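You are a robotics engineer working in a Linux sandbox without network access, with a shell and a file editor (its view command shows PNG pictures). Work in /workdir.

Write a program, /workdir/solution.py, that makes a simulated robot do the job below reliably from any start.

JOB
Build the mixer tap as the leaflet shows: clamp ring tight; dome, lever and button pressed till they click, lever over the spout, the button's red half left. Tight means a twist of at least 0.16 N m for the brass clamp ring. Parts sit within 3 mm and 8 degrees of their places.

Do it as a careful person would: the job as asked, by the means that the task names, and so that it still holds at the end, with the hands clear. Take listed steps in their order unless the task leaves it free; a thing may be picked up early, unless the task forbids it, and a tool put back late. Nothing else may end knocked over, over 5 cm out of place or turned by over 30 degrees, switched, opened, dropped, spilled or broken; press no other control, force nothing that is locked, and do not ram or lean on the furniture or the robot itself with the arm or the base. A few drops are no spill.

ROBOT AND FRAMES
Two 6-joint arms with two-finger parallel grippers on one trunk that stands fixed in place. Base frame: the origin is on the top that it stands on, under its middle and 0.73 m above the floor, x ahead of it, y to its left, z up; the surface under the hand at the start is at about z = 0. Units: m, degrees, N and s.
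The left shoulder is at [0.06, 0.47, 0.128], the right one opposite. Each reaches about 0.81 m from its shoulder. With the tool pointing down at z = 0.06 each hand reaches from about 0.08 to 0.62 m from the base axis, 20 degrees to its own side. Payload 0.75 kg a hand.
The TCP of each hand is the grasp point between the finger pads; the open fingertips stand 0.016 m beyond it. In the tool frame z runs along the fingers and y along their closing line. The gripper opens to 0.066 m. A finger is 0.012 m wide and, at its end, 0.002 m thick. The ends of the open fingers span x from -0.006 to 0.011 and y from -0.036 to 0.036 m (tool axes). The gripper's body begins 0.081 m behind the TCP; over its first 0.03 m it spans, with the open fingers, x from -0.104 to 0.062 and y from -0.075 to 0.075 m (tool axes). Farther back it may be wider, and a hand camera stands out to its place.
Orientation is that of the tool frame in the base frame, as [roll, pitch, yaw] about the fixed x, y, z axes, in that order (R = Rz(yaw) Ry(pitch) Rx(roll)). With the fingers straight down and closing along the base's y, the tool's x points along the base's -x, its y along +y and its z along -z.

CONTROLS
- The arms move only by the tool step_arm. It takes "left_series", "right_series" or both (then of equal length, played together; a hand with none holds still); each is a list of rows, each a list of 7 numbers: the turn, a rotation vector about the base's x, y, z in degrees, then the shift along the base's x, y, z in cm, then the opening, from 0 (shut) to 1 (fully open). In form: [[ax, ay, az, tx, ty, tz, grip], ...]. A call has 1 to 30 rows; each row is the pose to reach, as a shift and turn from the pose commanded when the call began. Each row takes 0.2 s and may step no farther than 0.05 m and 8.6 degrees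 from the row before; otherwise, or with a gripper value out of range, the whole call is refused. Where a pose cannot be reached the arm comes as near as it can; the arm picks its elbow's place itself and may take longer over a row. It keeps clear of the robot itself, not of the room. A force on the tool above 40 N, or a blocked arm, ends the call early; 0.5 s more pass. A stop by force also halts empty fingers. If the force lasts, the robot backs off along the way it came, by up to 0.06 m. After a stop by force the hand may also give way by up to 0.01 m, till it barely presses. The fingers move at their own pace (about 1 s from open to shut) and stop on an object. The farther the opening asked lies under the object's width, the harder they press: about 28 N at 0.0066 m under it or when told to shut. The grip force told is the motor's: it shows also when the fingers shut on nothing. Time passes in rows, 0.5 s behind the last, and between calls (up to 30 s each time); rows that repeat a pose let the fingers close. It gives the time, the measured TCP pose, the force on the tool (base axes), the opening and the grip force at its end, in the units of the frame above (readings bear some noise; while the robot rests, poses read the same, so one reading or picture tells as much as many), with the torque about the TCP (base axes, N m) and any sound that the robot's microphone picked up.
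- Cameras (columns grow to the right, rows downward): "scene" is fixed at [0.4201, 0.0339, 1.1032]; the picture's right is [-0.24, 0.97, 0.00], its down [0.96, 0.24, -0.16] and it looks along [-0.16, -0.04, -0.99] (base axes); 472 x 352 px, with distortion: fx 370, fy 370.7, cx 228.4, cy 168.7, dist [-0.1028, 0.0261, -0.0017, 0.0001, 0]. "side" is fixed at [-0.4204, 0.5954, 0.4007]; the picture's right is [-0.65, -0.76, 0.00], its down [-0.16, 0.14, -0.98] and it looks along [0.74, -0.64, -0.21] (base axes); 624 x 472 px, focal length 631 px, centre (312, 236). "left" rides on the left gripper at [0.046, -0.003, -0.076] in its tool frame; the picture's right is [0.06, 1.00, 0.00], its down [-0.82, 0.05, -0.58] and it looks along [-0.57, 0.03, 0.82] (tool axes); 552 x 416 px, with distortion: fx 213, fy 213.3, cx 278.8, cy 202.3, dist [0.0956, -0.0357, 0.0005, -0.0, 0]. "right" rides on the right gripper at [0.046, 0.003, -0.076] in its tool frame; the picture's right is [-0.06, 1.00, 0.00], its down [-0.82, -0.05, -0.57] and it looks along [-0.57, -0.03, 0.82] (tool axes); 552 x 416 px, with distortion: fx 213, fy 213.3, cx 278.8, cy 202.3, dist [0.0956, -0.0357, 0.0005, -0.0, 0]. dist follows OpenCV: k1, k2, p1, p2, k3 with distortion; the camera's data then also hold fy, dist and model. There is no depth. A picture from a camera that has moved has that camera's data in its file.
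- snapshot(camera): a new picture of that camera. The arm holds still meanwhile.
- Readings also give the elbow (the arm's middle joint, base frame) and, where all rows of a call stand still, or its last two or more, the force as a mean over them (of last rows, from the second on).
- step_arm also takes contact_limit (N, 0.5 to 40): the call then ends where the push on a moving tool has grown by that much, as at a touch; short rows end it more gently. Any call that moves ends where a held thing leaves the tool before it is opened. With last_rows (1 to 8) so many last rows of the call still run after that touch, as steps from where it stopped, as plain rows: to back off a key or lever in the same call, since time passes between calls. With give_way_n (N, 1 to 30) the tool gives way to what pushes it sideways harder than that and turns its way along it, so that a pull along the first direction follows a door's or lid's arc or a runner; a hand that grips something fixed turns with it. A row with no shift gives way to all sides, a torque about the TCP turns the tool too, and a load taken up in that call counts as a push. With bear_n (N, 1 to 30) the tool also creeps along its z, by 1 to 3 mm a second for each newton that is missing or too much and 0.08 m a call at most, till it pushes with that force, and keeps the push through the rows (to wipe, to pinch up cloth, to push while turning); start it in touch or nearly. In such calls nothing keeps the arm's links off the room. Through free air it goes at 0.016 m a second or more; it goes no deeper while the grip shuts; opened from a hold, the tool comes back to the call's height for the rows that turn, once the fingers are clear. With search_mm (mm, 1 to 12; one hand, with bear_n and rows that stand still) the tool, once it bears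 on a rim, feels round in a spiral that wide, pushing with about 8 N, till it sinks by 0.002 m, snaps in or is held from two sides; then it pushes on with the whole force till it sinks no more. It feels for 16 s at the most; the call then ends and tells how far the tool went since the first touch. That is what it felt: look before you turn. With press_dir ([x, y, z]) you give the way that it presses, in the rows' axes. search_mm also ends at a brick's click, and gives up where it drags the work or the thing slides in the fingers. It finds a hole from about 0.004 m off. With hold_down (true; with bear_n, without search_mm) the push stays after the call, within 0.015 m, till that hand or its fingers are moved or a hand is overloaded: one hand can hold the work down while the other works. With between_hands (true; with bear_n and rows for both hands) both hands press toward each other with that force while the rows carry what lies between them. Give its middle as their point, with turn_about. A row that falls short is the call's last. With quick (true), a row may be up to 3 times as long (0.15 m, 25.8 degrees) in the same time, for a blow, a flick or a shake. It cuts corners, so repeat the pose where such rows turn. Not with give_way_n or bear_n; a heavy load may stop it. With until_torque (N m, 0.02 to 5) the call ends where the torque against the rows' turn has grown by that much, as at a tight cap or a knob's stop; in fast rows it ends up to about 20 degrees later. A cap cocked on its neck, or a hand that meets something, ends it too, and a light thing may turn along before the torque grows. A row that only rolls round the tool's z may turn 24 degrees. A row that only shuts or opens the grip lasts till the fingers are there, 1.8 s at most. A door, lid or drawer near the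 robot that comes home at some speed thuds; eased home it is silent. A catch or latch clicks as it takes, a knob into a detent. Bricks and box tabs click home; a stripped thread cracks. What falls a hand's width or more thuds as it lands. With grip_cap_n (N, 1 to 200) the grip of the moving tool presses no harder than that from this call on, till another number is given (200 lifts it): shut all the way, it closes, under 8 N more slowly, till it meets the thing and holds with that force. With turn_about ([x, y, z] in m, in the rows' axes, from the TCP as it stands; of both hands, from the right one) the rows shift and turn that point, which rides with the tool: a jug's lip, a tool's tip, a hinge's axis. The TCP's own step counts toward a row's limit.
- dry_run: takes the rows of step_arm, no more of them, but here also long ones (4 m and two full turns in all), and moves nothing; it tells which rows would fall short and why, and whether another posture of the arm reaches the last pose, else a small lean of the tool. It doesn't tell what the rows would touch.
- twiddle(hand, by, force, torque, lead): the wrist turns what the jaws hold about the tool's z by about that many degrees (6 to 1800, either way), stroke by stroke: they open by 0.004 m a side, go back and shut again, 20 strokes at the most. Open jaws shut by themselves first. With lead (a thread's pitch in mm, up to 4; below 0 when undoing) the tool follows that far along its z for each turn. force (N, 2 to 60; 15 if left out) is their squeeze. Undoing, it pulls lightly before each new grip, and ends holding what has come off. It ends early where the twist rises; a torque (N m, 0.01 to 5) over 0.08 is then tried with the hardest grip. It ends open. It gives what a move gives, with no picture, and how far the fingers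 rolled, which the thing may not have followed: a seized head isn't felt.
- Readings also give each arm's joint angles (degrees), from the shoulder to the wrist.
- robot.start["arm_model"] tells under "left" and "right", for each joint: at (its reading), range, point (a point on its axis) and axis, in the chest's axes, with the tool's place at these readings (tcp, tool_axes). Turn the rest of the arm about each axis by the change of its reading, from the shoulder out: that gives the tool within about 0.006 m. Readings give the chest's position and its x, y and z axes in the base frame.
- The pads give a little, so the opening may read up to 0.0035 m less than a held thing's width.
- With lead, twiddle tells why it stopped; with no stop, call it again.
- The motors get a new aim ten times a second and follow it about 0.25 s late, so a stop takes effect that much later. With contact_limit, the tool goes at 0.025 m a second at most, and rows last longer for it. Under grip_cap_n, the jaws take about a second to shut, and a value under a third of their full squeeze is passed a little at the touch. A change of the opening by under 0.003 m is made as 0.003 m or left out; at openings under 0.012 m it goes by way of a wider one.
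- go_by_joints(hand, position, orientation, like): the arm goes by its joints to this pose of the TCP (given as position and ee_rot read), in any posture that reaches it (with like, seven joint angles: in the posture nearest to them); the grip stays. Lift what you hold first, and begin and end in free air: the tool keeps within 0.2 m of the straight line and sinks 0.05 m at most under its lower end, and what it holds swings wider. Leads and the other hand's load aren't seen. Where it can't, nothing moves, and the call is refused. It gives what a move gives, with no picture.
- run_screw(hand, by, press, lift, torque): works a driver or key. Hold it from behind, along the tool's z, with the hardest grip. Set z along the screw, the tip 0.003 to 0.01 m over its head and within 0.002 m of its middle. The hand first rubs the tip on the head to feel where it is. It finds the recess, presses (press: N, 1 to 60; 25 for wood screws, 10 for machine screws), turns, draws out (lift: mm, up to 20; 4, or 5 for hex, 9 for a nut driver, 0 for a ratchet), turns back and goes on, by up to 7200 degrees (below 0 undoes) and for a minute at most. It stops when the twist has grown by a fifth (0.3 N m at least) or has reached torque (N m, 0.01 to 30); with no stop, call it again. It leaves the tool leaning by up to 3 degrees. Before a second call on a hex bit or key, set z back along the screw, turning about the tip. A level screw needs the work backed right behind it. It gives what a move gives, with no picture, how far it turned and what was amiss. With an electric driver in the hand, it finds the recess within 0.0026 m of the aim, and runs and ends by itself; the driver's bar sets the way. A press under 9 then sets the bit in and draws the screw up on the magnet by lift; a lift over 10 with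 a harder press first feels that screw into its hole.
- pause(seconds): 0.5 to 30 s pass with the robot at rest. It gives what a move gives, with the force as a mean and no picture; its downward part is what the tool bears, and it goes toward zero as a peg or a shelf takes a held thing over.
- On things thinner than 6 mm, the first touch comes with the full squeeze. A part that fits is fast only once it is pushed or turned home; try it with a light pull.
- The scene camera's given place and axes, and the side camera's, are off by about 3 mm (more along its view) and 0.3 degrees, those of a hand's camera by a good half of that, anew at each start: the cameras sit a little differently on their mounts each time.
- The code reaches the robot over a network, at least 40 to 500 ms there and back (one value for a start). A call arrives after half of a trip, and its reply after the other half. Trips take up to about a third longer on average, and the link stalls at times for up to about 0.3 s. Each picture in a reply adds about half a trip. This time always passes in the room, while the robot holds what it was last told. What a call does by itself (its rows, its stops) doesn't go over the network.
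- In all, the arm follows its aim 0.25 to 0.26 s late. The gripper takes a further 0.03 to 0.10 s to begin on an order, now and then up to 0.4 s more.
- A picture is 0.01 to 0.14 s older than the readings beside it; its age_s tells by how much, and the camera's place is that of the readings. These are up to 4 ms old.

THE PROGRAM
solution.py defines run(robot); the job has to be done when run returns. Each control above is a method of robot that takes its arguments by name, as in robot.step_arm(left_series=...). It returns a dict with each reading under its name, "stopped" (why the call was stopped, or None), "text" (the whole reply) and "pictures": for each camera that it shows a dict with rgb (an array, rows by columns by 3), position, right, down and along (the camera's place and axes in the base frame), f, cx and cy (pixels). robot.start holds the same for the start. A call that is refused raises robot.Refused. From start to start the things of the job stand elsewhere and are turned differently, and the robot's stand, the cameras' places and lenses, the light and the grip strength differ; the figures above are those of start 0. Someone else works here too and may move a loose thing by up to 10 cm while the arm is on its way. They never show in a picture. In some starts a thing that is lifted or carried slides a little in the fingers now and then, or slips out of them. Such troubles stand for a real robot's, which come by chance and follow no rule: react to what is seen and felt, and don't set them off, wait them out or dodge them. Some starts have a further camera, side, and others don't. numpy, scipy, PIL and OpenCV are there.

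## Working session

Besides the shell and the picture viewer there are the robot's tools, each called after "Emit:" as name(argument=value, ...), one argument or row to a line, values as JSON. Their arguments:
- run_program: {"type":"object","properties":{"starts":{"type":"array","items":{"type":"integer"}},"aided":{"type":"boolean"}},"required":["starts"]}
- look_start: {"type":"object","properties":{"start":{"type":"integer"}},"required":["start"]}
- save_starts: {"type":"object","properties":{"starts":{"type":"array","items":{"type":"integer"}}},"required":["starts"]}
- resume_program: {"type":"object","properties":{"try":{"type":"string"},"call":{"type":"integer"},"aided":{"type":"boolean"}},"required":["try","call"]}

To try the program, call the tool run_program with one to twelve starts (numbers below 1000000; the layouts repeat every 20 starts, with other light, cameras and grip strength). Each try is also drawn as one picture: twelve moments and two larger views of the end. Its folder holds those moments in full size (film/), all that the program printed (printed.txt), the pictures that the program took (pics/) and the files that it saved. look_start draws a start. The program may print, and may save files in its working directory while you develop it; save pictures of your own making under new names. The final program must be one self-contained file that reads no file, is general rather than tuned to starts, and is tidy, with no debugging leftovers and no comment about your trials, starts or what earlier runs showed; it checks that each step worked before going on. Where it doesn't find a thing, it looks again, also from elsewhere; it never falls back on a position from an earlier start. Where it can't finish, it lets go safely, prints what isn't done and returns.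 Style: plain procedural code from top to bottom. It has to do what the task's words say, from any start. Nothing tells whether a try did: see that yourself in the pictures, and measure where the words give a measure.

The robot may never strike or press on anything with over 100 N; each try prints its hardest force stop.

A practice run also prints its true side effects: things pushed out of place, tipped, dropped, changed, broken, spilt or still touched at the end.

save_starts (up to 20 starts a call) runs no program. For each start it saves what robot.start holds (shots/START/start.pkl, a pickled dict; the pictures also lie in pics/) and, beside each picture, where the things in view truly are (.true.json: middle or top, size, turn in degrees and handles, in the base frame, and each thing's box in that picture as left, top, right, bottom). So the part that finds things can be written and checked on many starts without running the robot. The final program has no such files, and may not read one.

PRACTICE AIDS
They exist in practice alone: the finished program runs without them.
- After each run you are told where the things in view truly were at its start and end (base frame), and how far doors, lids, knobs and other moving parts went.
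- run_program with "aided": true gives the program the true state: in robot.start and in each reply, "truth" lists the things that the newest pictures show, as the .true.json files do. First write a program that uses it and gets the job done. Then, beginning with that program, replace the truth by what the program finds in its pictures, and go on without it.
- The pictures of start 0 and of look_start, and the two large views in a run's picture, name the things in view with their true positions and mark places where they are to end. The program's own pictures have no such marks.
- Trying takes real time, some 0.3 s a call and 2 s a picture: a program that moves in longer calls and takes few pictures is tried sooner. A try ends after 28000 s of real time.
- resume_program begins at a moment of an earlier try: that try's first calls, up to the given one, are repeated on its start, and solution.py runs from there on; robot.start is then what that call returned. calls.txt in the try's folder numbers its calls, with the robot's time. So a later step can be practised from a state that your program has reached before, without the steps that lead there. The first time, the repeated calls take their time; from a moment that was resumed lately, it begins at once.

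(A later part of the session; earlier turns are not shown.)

Emit:
run_program(
  starts=[169,171,160,163,166,168,170,173,175,178,179,189],
  aided=true,
)

```text
start 169: the program ran to its end; ended at 912 s after 540 calls; force stops 0; side effects: none; picture: runs/035_start169/film.png
truly, at the start (base frame, m): rubber foot seal middle [0.38, 0.049, 0.004], turned 6.0 degrees; tap cartridge middle [0.296, 0.155, 0.031], turned -58.0 degrees; red limiter ring middle [0.092, 0.015, 0.005], turned -124.0 degrees; pop-up waste rod middle [0.315, -0.2, 0.049], turned -90.0 degrees; brass clamp ring middle [0.217, 0.18, 0.01], turned -146.0 degrees; chrome dome middle [0.071, -0.24, 0.018], turned -163.0 degrees; tap lever middle [0.415, -0.225, 0.015], turned 54.0 degrees; hot and cold button middle [0.361, -0.041, 0.007], turned 104.0 degrees; mixer tap leaflet middle [0.539, 0.075, 0.133], turned -86.0 degrees
truly, at the end (base frame, m): rubber foot seal middle [0.236, 0.0, 0.086], turned -22.0 degrees; tap cartridge middle [0.237, 0.001, 0.121], turned -89.0 degrees; red limiter ring middle [0.236, 0.001, 0.138], turned -83.0 degrees; pop-up waste rod middle [0.285, 0.0, 0.063], turned -124.0 degrees; brass clamp ring middle [0.235, 0.0, 0.116], turned -71.0 degrees; chrome dome middle [0.235, 0.0, 0.118], turned 62.0 degrees; tap lever middle [0.204, 0.001, 0.15], turned -91.0 degrees; hot and cold button middle [0.235, 0.001, 0.166], turned -92.0 degrees; mixer tap leaflet middle [0.539, 0.075, 0.133], turned -86.0 degrees
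The tap is built.

start 171: the program ran to its end; ended at 923 s after 501 calls; force stops 0; side effects: none; picture: runs/035_start171/film.png
truly, at the start (base frame, m): rubber foot seal middle [0.301, 0.142, 0.004], turned -101.0 degrees; tap cartridge middle [0.223, 0.31, 0.031], turned -111.0 degrees; red limiter ring middle [0.171, 0.204, 0.005], turned 175.0 degrees; pop-up waste rod middle [0.265, -0.15, 0.049], turned -90.0 degrees; brass clamp ring middle [0.146, 0.348, 0.01], turned -113.0 degrees; chrome dome middle [-0.069, -0.101, 0.018], turned -88.0 degrees; tap lever middle [0.185, -0.248, 0.015], turned 127.0 degrees; hot and cold button middle [0.239, -0.06, 0.007], turned -156.0 degrees; mixer tap leaflet middle [0.434, 0.054, 0.133], turned -90.0 degrees
truly, at the end (base frame, m): rubber foot seal middle [0.185, 0.05, 0.086], turned 5.0 degrees; tap cartridge middle [0.186, 0.051, 0.121], turned -89.0 degrees; red limiter ring middle [0.185, 0.051, 0.138], turned 150.0 degrees; pop-up waste rod middle [0.235, 0.05, 0.063], turned 170.0 degrees; brass clamp ring middle [0.185, 0.05, 0.116], turned -151.0 degrees; chrome dome middle [0.185, 0.05, 0.118], turned -45.0 degrees; tap lever middle [0.153, 0.051, 0.15], turned -90.0 degrees; hot and cold button middle [0.184, 0.05, 0.166], turned -92.0 degrees; mixer tap leaflet middle [0.434, 0.054, 0.133], turned -90.0 degrees
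The tap is built.

start 160: the program ran to its end; ended at 668 s after 495 calls; force stops 0; side effects: none; picture: runs/035_start160/film.png
truly, at the start (base frame, m): rubber foot seal middle [0.458, -0.017, 0.004], turned 137.0 degrees; tap cartridge middle [0.458, 0.24, 0.031], turned -145.0 degrees; red limiter ring middle [0.373, 0.169, 0.005], turned -56.0 degrees; pop-up waste rod middle [0.415, -0.2, 0.049], turned -90.0 degrees; brass clamp ring middle [0.214, 0.379, 0.01], turned -87.0 degrees; chrome dome middle [0.246, -0.185, 0.018], turned -20.0 degrees; tap lever middle [0.348, -0.364, 0.015], turned -176.0 degrees; hot and cold button middle [0.415, -0.29, 0.007], turned 70.0 degrees; mixer tap leaflet middle [0.612, 0.019, 0.133], turned -87.0 degrees
truly, at the end (base frame, m): rubber foot seal middle [0.334, 0.0, 0.086], turned 139.0 degrees; tap cartridge middle [0.336, 0.0, 0.121], turned -92.0 degrees; red limiter ring middle [0.335, 0.0, 0.138], turned 2.0 degrees; pop-up waste rod middle [0.385, 0.0, 0.063], turned 67.0 degrees; brass clamp ring middle [0.335, 0.0, 0.116], turned 49.0 degrees; chrome dome middle [0.335, 0.0, 0.118], turned 174.0 degrees; tap lever middle [0.304, 0.0, 0.15], turned -90.0 degrees; hot and cold button middle [0.335, 0.0, 0.166], turned -90.0 degrees
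dome: it has moved
The tap is built.

start 163: the program ran to its end; ended at 785 s after 488 calls; force stops 0; side effects: none; picture: runs/035_start163/film.png
truly, at the start (base frame, m): rubber foot seal middle [0.048, 0.216, 0.004], turned -167.0 degrees; tap cartridge middle [0.269, 0.312, 0.031], turned 130.0 degrees; red limiter ring middle [0.154, 0.335, 0.005], turned -111.0 degrees; pop-up waste rod middle [0.265, -0.15, 0.049], turned -90.0 degrees; brass clamp ring middle [0.249, 0.219, 0.01], turned -85.0 degrees; chrome dome middle [0.036, -0.102, 0.018], turned 96.0 degrees; tap lever middle [0.266, -0.228, 0.015], turned 109.0 degrees; hot and cold button middle [0.309, -0.075, 0.007], turned 85.0 degrees; mixer tap leaflet middle [0.451, 0.125, 0.133], turned -88.0 degrees
truly, at the end (base frame, m): rubber foot seal middle [0.186, 0.05, 0.086], turned -153.0 degrees; tap cartridge middle [0.187, 0.05, 0.121], turned -91.0 degrees; red limiter ring middle [0.185, 0.05, 0.138], turned -142.0 degrees; pop-up waste rod middle [0.235, 0.05, 0.063], turned 142.0 degrees; brass clamp ring middle [0.185, 0.05, 0.116], turned -175.0 degrees; chrome dome middle [0.185, 0.05, 0.118], turned 8.0 degrees; tap lever middle [0.155, 0.05, 0.15], turned -90.0 degrees; hot and cold button middle [0.186, 0.05, 0.166], turned -96.0 degrees; mixer tap leaflet middle [0.451, 0.125, 0.133], turned -88.0 degrees
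The tap is built.

start 166: the program ran to its end; ended at 886 s after 544 calls; force stops 0; side effects: none; picture: runs/035_start166/film.png
truly, at the start (base frame, m): rubber foot seal middle [0.238, 0.424, 0.004], turned 43.0 degrees; tap cartridge middle [0.253, 0.278, 0.031], turned 7.0 degrees; red limiter ring middle [0.23, 0.216, 0.005], turned 20.0 degrees; pop-up waste rod middle [0.265, -0.15, 0.049], turned -90.0 degrees; brass clamp ring middle [0.316, 0.006, 0.01], turned -116.0 degrees; chrome dome middle [-0.082, -0.077, 0.018], turned 41.0 degrees; tap lever middle [0.204, -0.343, 0.015], turned 42.0 degrees; hot and cold button middle [0.072, -0.226, 0.007], turned -122.0 degrees; mixer tap leaflet middle [0.481, 0.087, 0.133], turned -90.0 degrees
truly, at the end (base frame, m): tap cartridge middle [0.187, 0.05, 0.121], turned -91.0 degrees; red limiter ring middle [0.185, 0.05, 0.138], turned -9.0 degrees; pop-up waste rod middle [0.235, 0.05, 0.063], turned 173.0 degrees; brass clamp ring middle [0.185, 0.05, 0.116], turned 168.0 degrees; chrome dome middle [0.185, 0.05, 0.118], turned 70.0 degrees; tap lever middle [0.154, 0.051, 0.15], turned -92.0 degrees; hot and cold button middle [0.185, 0.05, 0.166], turned -90.0 degrees; mixer tap leaflet middle [0.481, 0.087, 0.133], turned -90.0 degrees
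cartridge: it has moved
The tap is built.

start 168: the program ran to its end; ended at 1021 s after 550 calls; force stops 0; side effects: none; picture: runs/035_start168/film.png
truly, at the start (base frame, m): rubber foot seal middle [0.295, 0.281, 0.004], turned 111.0 degrees; tap cartridge middle [0.453, 0.263, 0.031], turned -80.0 degrees; red limiter ring middle [0.045, 0.224, 0.005], turned -145.0 degrees; pop-up waste rod middle [0.415, -0.1, 0.049], turned -90.0 degrees; brass clamp ring middle [0.383, 0.277, 0.01], turned 3.0 degrees; chrome dome middle [0.128, -0.033, 0.018], turned 70.0 degrees; tap lever middle [0.265, -0.251, 0.015], turned -33.0 degrees; hot and cold button middle [0.307, -0.112, 0.007], turned 126.0 degrees
truly, at the end (base frame, m): rubber foot seal middle [0.335, 0.1, 0.086], turned 82.0 degrees; tap cartridge middle [0.336, 0.1, 0.121], turned -92.0 degrees; red limiter ring middle [0.335, 0.099, 0.138], turned -146.0 degrees; pop-up waste rod middle [0.385, 0.1, 0.063], turned 167.0 degrees; brass clamp ring middle [0.335, 0.1, 0.116], turned -42.0 degrees; chrome dome middle [0.335, 0.1, 0.118], turned 116.0 degrees; tap lever middle [0.304, 0.101, 0.15], turned -92.0 degrees; hot and cold button middle [0.335, 0.1, 0.166], turned -89.0 degrees
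dome: it has moved
The tap is built.

start 170: the program ran to its end; ended at 742 s after 520 calls; force stops 0; side effects: none; picture: runs/035_start170/film.png
truly, at the start (base frame, m): rubber foot seal middle [0.148, 0.315, 0.004], turned -132.0 degrees; tap cartridge middle [0.126, 0.175, 0.031], turned -129.0 degrees; red limiter ring middle [0.32, 0.217, 0.005], turned -135.0 degrees; pop-up waste rod middle [0.265, -0.25, 0.049], turned -90.0 degrees; brass clamp ring middle [0.311, 0.094, 0.01], turned 142.0 degrees; chrome dome middle [-0.119, -0.193, 0.018], turned 33.0 degrees; tap lever middle [0.219, -0.413, 0.015], turned -22.0 degrees; hot and cold button middle [0.052, -0.213, 0.007], turned -96.0 degrees; mixer tap leaflet middle [0.481, -0.02, 0.133], turned -94.0 degrees
truly, at the end (base frame, m): rubber foot seal middle [0.185, -0.05, 0.086], turned 41.0 degrees; tap cartridge middle [0.187, -0.05, 0.121], turned -91.0 degrees; red limiter ring middle [0.184, -0.05, 0.138], turned 29.0 degrees; pop-up waste rod middle [0.235, -0.05, 0.063], turned -133.0 degrees; brass clamp ring middle [0.185, -0.05, 0.116], turned 0.0 degrees; chrome dome middle [0.185, -0.05, 0.118], turned 2.0 degrees; tap lever middle [0.154, -0.049, 0.15], turned -90.0 degrees; hot and cold button middle [0.185, -0.05, 0.166], turned -90.0 degrees
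foot seal: stopped in row 6 (left hand): the held thing left the tool; the commanded pose is now the measured one
The tap is built.

start 173: the program ran to its end; ended at 760 s after 512 calls; force stops 0; side effects: none; picture: runs/035_start173/film.png
truly, at the start (base frame, m): rubber foot seal middle [0.374, 0.375, 0.004], turned 131.0 degrees; tap cartridge middle [0.519, 0.362, 0.031], turned 46.0 degrees; red limiter ring middle [0.171, 0.11, 0.005], turned -132.0 degrees; pop-up waste rod middle [0.465, -0.15, 0.049], turned -90.0 degrees; brass clamp ring middle [0.351, 0.229, 0.01], turned 93.0 degrees; chrome dome middle [0.227, -0.046, 0.018], turned 13.0 degrees; tap lever middle [0.467, -0.293, 0.015], turned -76.0 degrees; hot and cold button middle [0.508, 0.012, 0.007], turned -163.0 degrees; mixer tap leaflet middle [0.691, -0.066, 0.133], turned -88.0 degrees
truly, at the end (base frame, m): rubber foot seal middle [0.385, 0.05, 0.086], turned -17.0 degrees; tap cartridge middle [0.386, 0.051, 0.121], turned -93.0 degrees; red limiter ring middle [0.385, 0.051, 0.138], turned 121.0 degrees; pop-up waste rod middle [0.435, 0.05, 0.063], turned 53.0 degrees; brass clamp ring middle [0.385, 0.05, 0.116], turned -54.0 degrees; chrome dome middle [0.385, 0.05, 0.118], turned -1.0 degrees; tap lever middle [0.354, 0.052, 0.15], turned -92.0 degrees; hot and cold button middle [0.385, 0.051, 0.166], turned -86.0 degrees
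cartridge: it has moved
lever: the fingers did not get round it
lever: stopped in row 12 (right hand): the held thing left the tool; the commanded pose is now the measured one
The tap is built.

start 175: the program ran to its end; ended at 1059 s after 535 calls; force stops 0; side effects: none; picture: runs/035_start175/film.png
truly, at the start (base frame, m): rubber foot seal middle [0.128, 0.239, 0.004], turned 116.0 degrees; tap cartridge middle [0.048, 0.079, 0.031], turned -130.0 degrees; red limiter ring middle [0.137, 0.146, 0.005], turned 43.0 degrees; pop-up waste rod middle [0.365, -0.1, 0.049], turned -90.0 degrees; brass clamp ring middle [0.33, 0.295, 0.01], turned -44.0 degrees; chrome dome middle [0.187, -0.116, 0.018], turned -126.0 degrees; tap lever middle [0.295, -0.28, 0.015], turned -11.0 degrees; hot and cold button middle [0.332, -0.048, 0.007], turned 146.0 degrees
truly, at the end (base frame, m): rubber foot seal middle [0.285, 0.1, 0.086], turned 99.0 degrees; tap cartridge middle [0.286, 0.1, 0.121], turned -92.0 degrees; red limiter ring middle [0.284, 0.1, 0.138], turned -89.0 degrees; pop-up waste rod middle [0.335, 0.1, 0.063], turned 159.0 degrees; brass clamp ring middle [0.285, 0.1, 0.116], turned -86.0 degrees; chrome dome middle [0.285, 0.1, 0.118], turned 160.0 degrees; tap lever middle [0.254, 0.1, 0.15], turned -90.0 degrees; hot and cold button middle [0.285, 0.1, 0.166], turned -87.0 degrees; mixer tap leaflet middle [0.588, 0.137, 0.133], turned -91.0 degrees
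dome: it has moved
The tap is built.

start 178: the program ran to its end; ended at 886 s after 657 calls; force stops 0; side effects: none; picture: runs/035_start178/film.png
truly, at the start (base frame, m): rubber foot seal middle [0.141, 0.238, 0.004], turned 142.0 degrees; tap cartridge middle [0.032, 0.248, 0.031], turned -85.0 degrees; red limiter ring middle [0.34, 0.213, 0.005], turned -137.0 degrees; pop-up waste rod middle [0.365, -0.15, 0.049], turned -90.0 degrees; brass clamp ring middle [0.233, 0.241, 0.01], turned 145.0 degrees; chrome dome middle [0.189, -0.089, 0.018], turned -100.0 degrees; tap lever middle [0.255, -0.227, 0.015], turned 106.0 degrees; hot and cold button middle [0.383, -0.09, 0.007], turned 73.0 degrees; mixer tap leaflet middle [0.556, 0.114, 0.133], turned -105.0 degrees
truly, at the end (base frame, m): rubber foot seal middle [0.285, 0.049, 0.086], turned 149.0 degrees; tap cartridge middle [0.286, 0.05, 0.121], turned -93.0 degrees; red limiter ring middle [0.285, 0.05, 0.138], turned -91.0 degrees; pop-up waste rod middle [0.335, 0.05, 0.063], turned 37.0 degrees; brass clamp ring middle [0.285, 0.05, 0.116], turned -156.0 degrees; chrome dome middle [0.285, 0.05, 0.118], turned 97.0 degrees; tap lever middle [0.254, 0.05, 0.15], turned -90.0 degrees; hot and cold button middle [0.285, 0.05, 0.166], turned -90.0 degrees; mixer tap leaflet middle [0.556, 0.114, 0.133], turned -105.0 degrees
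dome: stopped in row 7 (left hand): the held thing left the tool; the commanded pose is now the measured one
The tap is built.

start 179: the program ran to its end; ended at 894 s after 512 calls; force stops 0; side effects: none; picture: runs/035_start179/film.png
truly, at the start (base frame, m): rubber foot seal middle [0.404, 0.018, 0.004], turned 44.0 degrees; tap cartridge middle [0.169, 0.328, 0.031], turned -3.0 degrees; red limiter ring middle [0.426, 0.152, 0.005], turned -123.0 degrees; pop-up waste rod middle [0.365, -0.15, 0.049], turned -90.0 degrees; brass clamp ring middle [0.038, 0.284, 0.01], turned -166.0 degrees; chrome dome middle [0.118, -0.087, 0.018], turned 81.0 degrees; tap lever middle [0.356, -0.264, 0.015], turned -137.0 degrees; hot and cold button middle [0.238, -0.177, 0.007], turned -162.0 degrees; mixer tap leaflet middle [0.591, 0.084, 0.133], turned -91.0 degrees
truly, at the end (base frame, m): rubber foot seal middle [0.285, 0.05, 0.086], turned 15.0 degrees; tap cartridge middle [0.286, 0.05, 0.121], turned -92.0 degrees; red limiter ring middle [0.284, 0.05, 0.138], turned -169.0 degrees; pop-up waste rod middle [0.335, 0.05, 0.063], turned 39.0 degrees; brass clamp ring middle [0.285, 0.05, 0.116], turned -73.0 degrees; chrome dome middle [0.285, 0.05, 0.118], turned 112.0 degrees; tap lever middle [0.253, 0.051, 0.15], turned -92.0 degrees; hot and cold button middle [0.284, 0.05, 0.166], turned -90.0 degrees
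clamp ring: it has moved
The tap is built.

start 189: the program ran to its end; ended at 992 s after 636 calls; force stops 1, the hardest at 40 N; side effects: none; picture: runs/035_start189/film.png
truly, at the start (base frame, m): rubber foot seal middle [0.38, 0.048, 0.004], turned 6.0 degrees; tap cartridge middle [0.296, 0.155, 0.031], turned -58.0 degrees; red limiter ring middle [0.092, 0.015, 0.005], turned -124.0 degrees; pop-up waste rod middle [0.315, -0.2, 0.049], turned -90.0 degrees; brass clamp ring middle [0.217, 0.18, 0.01], turned -146.0 degrees; chrome dome middle [0.071, -0.24, 0.018], turned -163.0 degrees; tap lever middle [0.415, -0.225, 0.015], turned 54.0 degrees; hot and cold button middle [0.361, -0.041, 0.007], turned 104.0 degrees; mixer tap leaflet middle [0.539, 0.075, 0.133], turned -86.0 degrees
truly, at the end (base frame, m): rubber foot seal middle [0.235, 0.0, 0.086], turned -45.0 degrees; tap cartridge middle [0.237, 0.0, 0.121], turned -92.0 degrees; red limiter ring middle [0.236, 0.0, 0.138], turned -126.0 degrees; pop-up waste rod middle [0.285, 0.0, 0.063], turned -136.0 degrees; brass clamp ring middle [0.235, 0.0, 0.116], turned -73.0 degrees; chrome dome middle [0.235, 0.0, 0.118], turned 63.0 degrees; tap lever middle [0.204, 0.002, 0.15], turned -92.0 degrees; hot and cold button middle [0.235, 0.0, 0.166], turned -89.0 degrees; mixer tap leaflet middle [0.539, 0.075, 0.133], turned -86.0 degrees
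cartridge: it has moved
clamp ring: stopped in row 2 (left hand): the force on the tool passed its limit at 40 N (the readings are from after the stop); the commanded pose is now the measured one
The tap is built.
```

```bash
cd /workdir && ls && ls dev && wc -l dev/*.py && cat fin.sh mk.sh && ls runs 2>/dev/null | tail -20
```

```text
H.pkl
S.pkl
ba0.py
ba1.py
dev
dims.py
ed.py
fin.sh
fing.py
fit0.py
fr.py
fr2.py
fr3.py
geo.py
lg.py
m1.py
mk.sh
mont.py
old
ov.py
pics
res.py
rod.sh
runs
shots
solution.py
start0
sv.py
t1.py
t10.py
t11.py
t11b.py
t12.py
t13.py
t14.py
t15.py
t16.py
t17.py
t18.py
t2.py
t3.py
t4.py
t5.py
t6.py
t7.py
t8.py
t9.py
tr.sh
ut.py
v
x0.py
x1.py
x2.py
x3.py
x4.py
a_core.py
b_model.py
c_motion.py
d_plan.py
e_find.py
g_steps.py
m1.py
m2.py
z_dbg.py
   528 dev/a_core.py
   162 dev/b_model.py
    54 dev/c_motion.py
   183 dev/d_plan.py
   277 dev/e_find.py
   727 dev/g_steps.py
    38 dev/m1.py
    32 dev/m2.py
    75 dev/z_dbg.py
  2076 total
#!/bin/bash
# the final file: no tracing
cat dev/[a-l]_*.py | grep -v '^\s*trace(' | sed 's/^def main(robot):/def run(robot):/' > solution.py
python3 -c "import ast;ast.parse(open('solution.py').read())" && grep -c "" solution.py && grep -n "trace\|vs(" solution.py
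#!/bin/bash
cat dev/[a-y]_*.py dev/z_dbg.py "$@" > solution.py
034_start141
034_start148
034_start149
034_start152
034_start153
034_start158
034_start162
034_start165
035_start160
035_start163
035_start166
035_start168
035_start169
035_start170
035_start171
035_start173
035_start175
035_start178
035_start179
035_start189
```

```bash
cd /workdir && cat dev/a_core.py
```

```text
"""Builds the mixer tap: seal, cartridge, clamp ring, dome, limiter ring, lever, button, rod.

Lengths are in metres and poses are 4 x 4 matrices. Each arm first calibrates itself against the
tap's board, so that a "pose" below is where the hand truly is, not where its motors read it.
"""
from collections import Counter
from itertools import product

import cv2
import numpy as np
from scipy import ndimage
from scipy.spatial.transform import Rotation

MM = 0.001
DEG = np.pi / 180
DOWN = np.diag([-1.0, 1.0, -1.0, 1.0])


class Setback(Exception):
    """A step went wrong in a way that calls for looking again and starting it afresh."""


# ---------------------------------------------------------------- geometry

def shift(x=0.0, y=0.0, z=0.0):
    pose = np.eye(4)
    pose[:3, 3] = x, y, z
    return pose


def turn(vector):
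    pose = np.eye(4)
    pose[:3, :3] = cv2.Rodrigues(np.array(vector, float))[0]
    return pose


def spin(angle):
    return turn([0, 0, angle])


def inverse(pose):
    return np.linalg.inv(pose)


def apply(pose, points):
    return np.asarray(points) @ pose[:3, :3].T + pose[:3, 3]


def nudged(pose, step):
    """The pose shifted by step[:3] and turned about its own origin by step[3:]."""
    out = turn(step[3:]) @ pose
    out[:3, 3] = pose[:3, 3] + step[:3]
    return out


def difference(pose, start):
    """The step that nudges start into pose."""
    vector = Rotation.from_matrix(pose[:3, :3] @ start[:3, :3].T).as_rotvec()
    return np.r_[pose[:3, 3] - start[:3, 3], vector]


def wrapped(angle, period=2 * np.pi):
    return (angle + period / 2) % period - period / 2


def heading(pose):
    """The turn about the vertical, of an upright part or of a hand that points down."""
    return np.arctan2(-pose[0, 1], pose[1, 1])


def tilt(pose):
    return np.arccos(np.clip(pose[2, 2], -1, 1))


def raised(pose, rise):
    return shift(0, 0, rise) @ pose


def at_height(pose, height):
    return raised(pose, height - pose[2, 3])


def apart(pose, other):
    return np.hypot(*(pose - other)[:2, 3])


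def hand_down(point, yaw):
    return shift(*point) @ spin(yaw) @ DOWN


# ---------------------------------------------------------------- the arms' kinematics

JOINTS = [0, 1, 3, 4, 5, 6]
PLAY = np.array([0.15, 0.55, 0.42, 0.2, 0.2, 0.2]) * DEG   # how far a moving joint trails its aim
STIFFNESS = np.array([43.0, 265.0, 227.0, 10.0, 37.0, 10.4])   # N m per radian
TOUCH = 4.0   # a push above this, in N, is more than friction
# What an arm calibrates, with the spread expected: joint offsets (6), bending of shoulder and
# elbow (2), the camera's place on the hand (6), and the arm's x, y and turn about the tap (3).
SPREAD = np.r_[np.array([0.5, 0.4, 0.6, 1.5, 1.5, 2.5, 0.3, 0.3]) * DEG,
               [2 * MM] * 3, [0.2 * DEG] * 3, 10 * MM, 10 * MM, 1.5 * DEG]


def new_arm(robot, name, tap):
    start = robot.start
    model = start["arm_model"][name]
    chest = np.array(start["chest position"])
    axes = np.array(model["axis"], float)[JOINTS]
    home = shift(*(chest + model["tcp"]))
    home[:3, :3] = Rotation.from_matrix(np.array(model["tool_axes"]).T).as_matrix()
    arm = dict(robot=robot, name=name, side=1 if name == "left" else -1, home=home,
               axes=axes / np.linalg.norm(axes, axis=1)[:, None],
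               points=np.array(model["point"])[JOINTS] + chest,
               at=np.array(model["at"])[JOINTS] * DEG,
               limits=np.array(model["range"])[JOINTS] * DEG,
               lag=np.zeros(6), grip=1.0, fix=np.zeros(len(SPREAD)), doubt=np.diag(SPREAD ** 2),
               tap=tap, clicks=0, held=None, parked=False)
    arm["limits"][4, 0] = 18 * DEG   # the wrist is kept bent, clear of its singular posture
    take_readings(arm, start)
    arm["mount"] = inverse(arm["read"]) @ stated_pose(start["pictures"][name])
    return arm


def take_readings(arm, reply):
    name = arm["name"]
    arm["read"] = shift(*reply[name + "_position"])
    arm["read"][:3, :3] = Rotation.from_euler("xyz", reply[name + "_ee_rot"], degrees=True).as_matrix()
    arm["joints"] = np.array(reply[name + "_joint angles"])[JOINTS] * DEG
    arm["width"] = reply[name + "_width"]
    arm["push"] = reply[name + "_contact_force"][2]
    arm["twist"] = reply[name + "_torque"][2]
    heard = str(reply.get("heard") or "")
    arm["clicks"] += heard.count("snap") + heard.count("click") - heard.count("pop")


def forward(arm, joints):
    """The tool's pose at these joint angles, and its Jacobian."""
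    chain, axes, points = np.eye(4), [], []
    for axis, point, angle in zip(arm["axes"], arm["points"], joints - arm["at"]):
        axes.append(chain[:3, :3] @ axis)
        points.append(apply(chain, point))
        link = turn(axis * angle)
        link[:3, 3] = point - link[:3, :3] @ point
        chain = chain @ link
    tool = chain @ arm["home"]
    return tool, np.hstack([np.cross(axes, tool[:3, 3] - points), axes]).T


def solve_joints(arm, pose, joints):
    """The joint angles for a pose, found from a guess; None where there are none."""
    for _ in range(25):
        tool, jacobian = forward(arm, joints)
        error = difference(pose, tool)
        if np.abs(error).max() < 1e-5:
            return joints
        step = np.linalg.solve(jacobian.T @ jacobian + 1e-7 * np.eye(6), jacobian.T @ error)
        joints = joints + step * min(1.0, 0.5 / np.abs(step).max())
    return None


def reach_out(joints):
    """How level the upper arm and the forearm lie, which is what bends them."""
    return np.sin(joints[1] + 11.3 * DEG), np.sin(joints[1] + joints[2])


def joint_error(joints, fix):
    upper, fore = reach_out(joints)
    return fix[:6] + [0, fix[6] * upper, fix[7] * fore, 0, 0, 0]


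def sag(joints):
    upper, fore = reach_out(joints)
    return np.array([0, 0.8 * upper + 0.45 * fore, 0.45 * fore, 0, 0, 0]) * DEG


def footing(arm, fix):
    """How the arm as a whole stands off its nominal place."""
    return nudged(arm["tap"], np.r_[fix[14:16], 0, 0, 0, fix[16]]) @ inverse(arm["tap"])


def true_pose(arm, read=None, joints=None, fix=None):
    """Where the tool truly is at a reading (the newest, if none is given)."""
    read = arm["read"] if read is None else read
    joints = arm["joints"] if joints is None else joints
    fix = arm["fix"] if fix is None else fix
    bent = forward(arm, joints + joint_error(joints, fix))[0]
    return footing(arm, fix) @ bent @ inverse(forward(arm, joints)[0]) @ read


def to_wrist(arm, pose):
    return apply(pose, [0, 0, -0.2]) - arm["points"][1]


def bearing(arm, point):
    """The direction of a point from the shoulder, which is the hand's yaw at no roll."""
    return np.arctan2(point[1] - arm["points"][1][1], point[0] - arm["points"][1][0])


def joints_for(arm, pose, margin=2 * DEG):
    """The joint readings that put the tool truly at this pose; None if it is out of reach."""
    pose = inverse(footing(arm, arm["fix"])) @ pose
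    away = to_wrist(arm, pose)
    swing = -arm["side"] * np.arctan2(away[1], away[0])
    roll = wrapped(swing + arm["side"] * heading(pose))
    joints = solve_joints(arm, pose, np.array([swing, 0.4, 1.2, 0.0, 1.55, roll]))
    if joints is None:
        return None
    joints = joints - joint_error(joints, arm["fix"])
    joints[5] = wrapped(joints[5])
    low, high = arm["limits"].T
    return joints if np.all(joints > low + margin) and np.all(joints < high - margin) else None


# ---------------------------------------------------------------- moving

def play_rows(arm, steps, **options):
    """Sends steps (shift and turn from the present aim); False if the twist asked for ends them."""
    rows = [[*map(float, step[3:] / DEG), *map(float, step[:3] * 100), float(arm["grip"])]
            for step in np.array(steps, float)]
    reply = arm["robot"].step_arm(**{arm["name"] + "_series": rows}, **options)
    take_readings(arm, reply)
    stop = reply["stopped"] or ("out of reach" if "out of reach" in reply["text"] else None)
    if stop:
        arm["lag"] = np.zeros(6)
        if "until_torque" not in options:
            raise Setback(stop)
    return not stop


def fine_joints(arm):
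    """The joint angles worked out from the pose, which is read more finely than they are."""
    joints = solve_joints(arm, arm["read"], arm["joints"])
    return arm["joints"] if joints is None else joints


def way_between(arm, first, last, count):
    """Poses from one posture to another: the wrist swings round the shoulder and the TCP rises evenly."""
    ends = [forward(arm, joints)[0] for joints in (first, last)]
    radii = [np.hypot(*to_wrist(arm, end)[:2]) for end in ends]
    poses = []
    for share in np.linspace(0, 1, count + 1):
        blend = np.array([1 - share, share])
        pose = forward(arm, blend @ [first, last])[0]
        away = to_wrist(arm, pose)[:2]
        pose[:2, 3] += away * (blend @ radii / np.hypot(*away) - 1)
        poses.append(at_height(pose, blend @ [end[2, 3] for end in ends]))
    return poses


def drive(arm, goal, pace=0.022, load=0.0, **options):
    """Takes the joints to these readings, aiming past them by their play, their sag and what
    they yield to a downward push of load newtons."""
    before = fine_joints(arm)
    moving = (np.abs(goal - before) > 0.04 * DEG) | (load > 0)
    first = before + arm["lag"] - sag(before)
    beyond = -load * forward(arm, goal)[1][2] / STIFFNESS if load else PLAY * np.sign(goal - before)
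    last = np.where(moving, goal + beyond - sag(goal), first)
    rough = way_between(arm, first, last, 8)
    legs = np.array([difference(b, a) for a, b in zip(rough, rough[1:])])
    count = 1 + int(8 * max(np.linalg.norm(legs[:, :3], axis=1).max() / pace,
                            np.linalg.norm(legs[:, 3:], axis=1).max() / (8 * DEG)))
    poses = way_between(arm, first, last, count)
    for begin in range(0, count, 30):
        if not play_rows(arm, [difference(pose, poses[begin]) for pose in poses[begin + 1:begin + 31]], **options):
            return False
    after = fine_joints(arm)
    arm["lag"] = last + sag(after) - after
    if load == 0 and arm["push"] < TOUCH:
        trailing = PLAY * np.sign(after - before)
        arm["lag"] = np.where(np.abs(after - before) > 2 * DEG,
                              np.clip(arm["lag"], trailing - 0.1 * DEG, trailing + 0.1 * DEG),
                              np.clip(arm["lag"], -PLAY - 0.1 * DEG, PLAY + 0.1 * DEG))
    return True


def move(arm, pose, pace, load=0.0):
    goal = joints_for(arm, pose)
    if goal is None:
        raise Setback("out of reach")
    drive(arm, goal, pace, load)


def ease_off(arm):
    """Aims the joints at where they are, so that the hand presses on nothing."""
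    for _ in range(3):
        aim = fine_joints(arm) - sag(arm["joints"])
        pose, jacobian = forward(arm, aim)
        step = difference(pose, forward(arm, aim + arm["lag"])[0])
        play_rows(arm, [step / 3, step * 2 / 3, step])
        if arm["push"] < TOUCH:
            break
        arm["lag"] = -arm["push"] * jacobian[2] / STIFFNESS
    arm["lag"] = np.zeros(6)


def set_grip(arm, width, **options):
    arm["grip"] = float(np.clip(width / 0.066, 0, 1))
    play_rows(arm, np.zeros((2, 6)), **options)


# ---------------------------------------------------------------- cameras

def stated_pose(picture):
    pose = shift(*picture["position"])
    axes = np.array([picture["right"], picture["down"], picture["along"]], float)
    pose[:3, :3] = Rotation.from_matrix(axes.T).as_matrix()
    return pose


def as_view(picture):
    return dict(rgb=np.asarray(picture["rgb"], np.float32), pose=stated_pose(picture),
                focal=np.array([picture["f"], picture.get("fy", picture["f"])]),
                centre=np.array([picture["cx"], picture["cy"]]) - 0.5,
                dist=np.array(picture.get("dist", np.zeros(5)), float))


def camera_pose(arm, view, fix):
    return true_pose(arm, view["read"], view["joints"], fix) @ nudged(arm["mount"], fix[8:14])


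def hand_view(arm, picture):
    view = as_view(picture)
    view.update(read=view["pose"] @ inverse(arm["mount"]), joints=arm["joints"], width=arm["width"])
    place_view(arm, view)
    return view


def place_view(arm, view, pose=None):
    view["pose"] = camera_pose(arm, view, arm["fix"]) if pose is None else pose
    view["tool"] = view["pose"] @ inverse(nudged(arm["mount"], arm["fix"][8:14]))


def look(arm):
    return hand_view(arm, arm["robot"].snapshot(camera=arm["name"])["pictures"][arm["name"]])


def project(view, points, pose=None):
    """The pixels of points; far outside the picture for those that the lens cannot see."""
    local = apply(inverse(view["pose"] if pose is None else pose), points)
    depth = np.maximum(local[..., 2], 1e-6)
    x, y = local[..., 0] / depth, local[..., 1] / depth
    k1, k2, p1, p2, k3 = view["dist"]
    square = np.minimum(x * x + y * y, 3.0)
    gain = 1 + square * (k1 + square * (k2 + square * k3))
    bent = np.stack([x * gain + 2 * p1 * x * y + p2 * (square + 2 * x * x),
                     y * gain + 2 * p2 * x * y + p1 * (square + 2 * y * y)], -1)
    return np.where((square < 3.0)[..., None], bent * view["focal"] + view["centre"], -999.0)


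def sight_lines(view, pixels):
    (fx, fy), (cx, cy) = view["focal"], view["centre"]
    matrix = np.array([[fx, 0, cx], [0, fy, cy], [0, 0, 1]])
    flat = cv2.undistortPoints(np.array(pixels, float).reshape(-1, 1, 2), matrix, view["dist"])[:, 0]
    return np.c_[flat, np.ones(len(flat))] @ view["pose"][:3, :3].T


def on_level(view, pixels, height):
    lines, origin = sight_lines(view, pixels), view["pose"][:3, 3]
    return origin + lines * (height - origin[2]) / lines[:, 2:]


def sample(image, pixels):
    """The image's values at a two-dimensional array of pixels; NaN outside it."""
    pixels = pixels.astype(np.float32)
    return cv2.remap(image, pixels[..., 0], pixels[..., 1], cv2.INTER_LINEAR,
                     borderMode=cv2.BORDER_CONSTANT, borderValue=(np.nan,) * 3)


def edge_normals(view, points, tangents, pose=None):
    pixels = project(view, points, pose)
    along = project(view, points + 1e-4 * tangents, pose) - pixels
    along /= np.linalg.norm(along, axis=1)[:, None] + 1e-12
    return pixels, np.c_[along[:, 1], -along[:, 0]]


def profiles(image, pixels, normals, reach):
    """The image along each normal, in steps of half a pixel."""
    offsets = np.arange(-reach, reach + 0.1, 0.5)
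    spots = pixels[:, None] + offsets[:, None] * normals[:, None]
    aside = np.c_[-normals[:, 1], normals[:, 0]][:, None]
    return offsets, sum(sample(image, spots + k * aside) for k in (-1, 0, 1)) / 3


def peaks(offsets, strength):
    """Where each profile is strongest, to a fraction of a step, and how strong."""
    best = np.clip(strength.argmax(1), 1, len(offsets) - 2)
    a, b, c = (strength[np.arange(len(best)), best + k] for k in (-1, 0, 1))
    return offsets[best] + 0.5 * np.clip(0.5 * (a - c) / np.minimum(a - 2 * b + c, -1e-9), -1, 1), b


def robust_step(slopes, errors, noise, reach, prior, so_far):
    """A least-squares step that disregards stray edges; also its information and residuals."""
    step = np.zeros(slopes.shape[1])
    for scale in reach * np.array([0.6, 0.4, 0.25, 0.18, 0.18]):
        weights = (1 + ((errors - slopes @ step) / max(scale, 0.6)) ** 2) ** -2.0 / noise ** 2
        information = slopes.T @ (slopes * weights[:, None])
        step = np.linalg.solve(information + prior, slopes.T @ (weights * errors) - prior @ so_far)
    return step, information, errors - slopes @ step


def segment(a, b, count):
    a, b = np.array(a, float), np.array(b, float)
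    parts = (np.arange(count) + 0.5) / count
    return np.c_[a + parts[:, None] * (b - a), np.tile((b - a) / np.linalg.norm(b - a), (count, 1))]


# ---------------------------------------------------------------- calibration on the tap's board

# The tap's frame lies on its axis at table height, with the spout along -x.
BOARD_X, BOARD_Y, BOARD_TOP = (-0.105, 0.065), (-0.1, 0.1), 0.018


def board_outline(eye):
    """Points and tangents of the board's outline as seen from eye, in the tap's frame."""
    (x0, x1), (y0, y1) = BOARD_X, BOARD_Y
    sides = [((x0, y0), (x1, y0), eye[1] > y0), ((x1, y0), (x1, y1), eye[0] < x1),
             ((x1, y1), (x0, y1), eye[1] < y1), ((x0, y1), (x0, y0), eye[0] > x0)]
    edges = np.vstack([segment([*a, BOARD_TOP * top], [*b, BOARD_TOP * top], 55) for a, b, top in sides])
    return edges[:, :3], edges[:, 3:]


def warmth(rgb):
    return (rgb[..., 0] - rgb[..., 2]) / (rgb[..., 0] + rgb[..., 2] + 30)


def fit_board(view, guess, doubt):
    """The camera's pose in the tap's frame from the board's edges, the information in them, the
    pull that they exert against the guess, and how many edge points agree."""
    pose, prior = guess, np.linalg.inv(doubt)
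    for stage, reach in enumerate([None, 7, 4, 3]):
        points, tangents = board_outline(pose[:3, 3])
        pixels, normals = edge_normals(view, points, tangents, pose)
        slopes = np.stack([((project(view, points, nudged(pose, step)) - pixels) * normals).sum(1) / 1e-6
                           for step in 1e-6 * np.eye(6)], 1)
        reach = reach or 40
        offsets, colour = profiles(view["rgb"], pixels, normals, reach + 4)
        warm = warmth(ndimage.uniform_filter1d(np.nan_to_num(colour), 3, 1))
        light = colour[..., :2].mean(2)
        strength = np.nan_to_num(ndimage.gaussian_filter1d(light, 1.5, 1, order=1))
        strength *= ((np.roll(warm, -6, 1) > 0.13) & (np.roll(warm, 6, 1) < np.roll(warm, -6, 1) - 0.17)
                     & (np.roll(colour[..., 2], 5, 1) > 0.42 * np.roll(colour[..., 2], -5, 1))
                     & (np.abs(offsets) <= reach))
        if stage == 0:
            broad = ndimage.gaussian_filter1d(np.clip(strength, 0, 2), 4, 1)
            tries = np.random.default_rng(0).multivariate_normal(np.zeros(6), 2 * doubt, 4000)
            index = np.clip(np.rint((tries @ slopes.T - offsets[0]) * 2), 0, len(offsets) - 1).astype(int)
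            pose = nudged(pose, tries[broad[np.arange(len(points)), index].sum(1).argmax()])
            continue
        errors, height = peaks(offsets, strength)
        seen = height > 1
        step, information, left = robust_step(slopes[seen], errors[seen], 0.6, reach, prior,
                                              difference(pose, guess))
        pose = nudged(pose, step)
    return pose, information, prior @ difference(pose, guess), int((np.abs(left) < 0.7).sum())


JITTER = np.diag(np.r_[[0.35 * MM] * 3, [0.1 * DEG] * 3] ** 2)   # what calibration leaves unexplained


def camera_at_tap(arm, view, fix):
    """The camera's pose in the tap's frame by the calibration, and its slopes."""
    def pose_at(values):
        return inverse(arm["tap"]) @ camera_pose(arm, view, values)
    pose = pose_at(fix)
    return pose, np.array([difference(pose_at(fix + step), pose) for step in 1e-5 * np.eye(len(fix))]).T / 1e-5


def learn(arm, slopes, information, pull):
    """A Kalman update of the arm's calibration."""
    arm["doubt"] = np.linalg.inv(np.linalg.inv(arm["doubt"]) + slopes.T @ information @ slopes)
    arm["fix"] = arm["fix"] + arm["doubt"] @ slopes.T @ pull


def sight_board(arm, view, slack=1.0, calibrate=True):
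    """Places the view by the board in it and improves the calibration; False if it is not seen."""
    guess, slopes = camera_at_tap(arm, view, arm["fix"])
    pose, information, pull, count = fit_board(view, guess, slopes @ arm["doubt"] @ slopes.T + JITTER * slack ** 2)
    if count < 35:
        return False
    if calibrate:
        soften = np.linalg.inv(np.eye(6) + information @ JITTER)
        learn(arm, slopes, soften @ information, soften @ (information @ difference(pose, guess) + pull))
    place_view(arm, view, arm["tap"] @ pose)
    return True


# The outline of the shut finger on the tool's +y side, as its camera sees it.
FINGER = np.array([[15.6, 17.6, -20], [8.5, 0.3, 16.6], [-1.4, -0.1, 15.6], [-20, 5.2, -35]]) * MM
FINGERTIP = 0.016   # beyond the TCP


def finger_corners(width):
    return [(FINGER + [0, width / 2, 0]) * [1, side, 1] for side in (1, -1)]


def sight_fingers(arm, view):
    """Calibrates the camera's place on the hand by the fingers' outline."""
    one, other = finger_corners(view["width"])
    edges = np.vstack([segment(a, b, count)[1:-1] for corners in (one, other[::-1])
                       for a, b, count in zip(corners, corners[1:], (14, 7, 14))])
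    guess = pose = nudged(arm["mount"], arm["fix"][8:14])
    prior = np.linalg.inv(arm["doubt"][8:14, 8:14])
    for reach in (25, 10, 4, 3):
        pixels, normals = edge_normals(view, edges[:, :3], edges[:, 3:], pose)
        slopes = np.stack([((project(view, edges[:, :3], nudged(pose, step)) - pixels) * normals).sum(1) / 1e-6
                           for step in 1e-6 * np.eye(6)], 1)
        offsets, light = profiles(view["rgb"].mean(2), pixels, normals, reach + 3)
        strength = -np.nan_to_num(ndimage.gaussian_filter1d(light, 1.5, 1, order=1))
        errors, height = peaks(offsets, strength * (np.roll(light, -5, 1) < 50) * (np.abs(offsets) <= reach))
        seen = height > 1.5
        step, information, left = robust_step(slopes[seen], errors[seen], 0.7, reach, prior, difference(pose, guess))
        pose = nudged(pose, step)
    if (np.abs(left) < 0.7).sum() < 35:
        return False
    learn(arm, np.eye(len(SPREAD))[8:14], information, (information + prior) @ difference(pose, guess))
    return True


def behind_fingers(view, pixels):
    """Which pixels of a hand's picture the fingers cover."""
    covered = np.zeros(pixels.shape[:-1], bool)
    for side, corners in zip((1, -1), finger_corners(view["width"])):
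        outline = project(view, apply(view["tool"], corners))
        inside = np.ones_like(covered)
        for a, b in zip(outline, outline[1:]):
            inward = side * np.array([b[1] - a[1], a[0] - b[0]]) / np.linalg.norm(b - a)
            inside &= (pixels - a) @ inward > -2.5
        covered |= inside
    return covered
```

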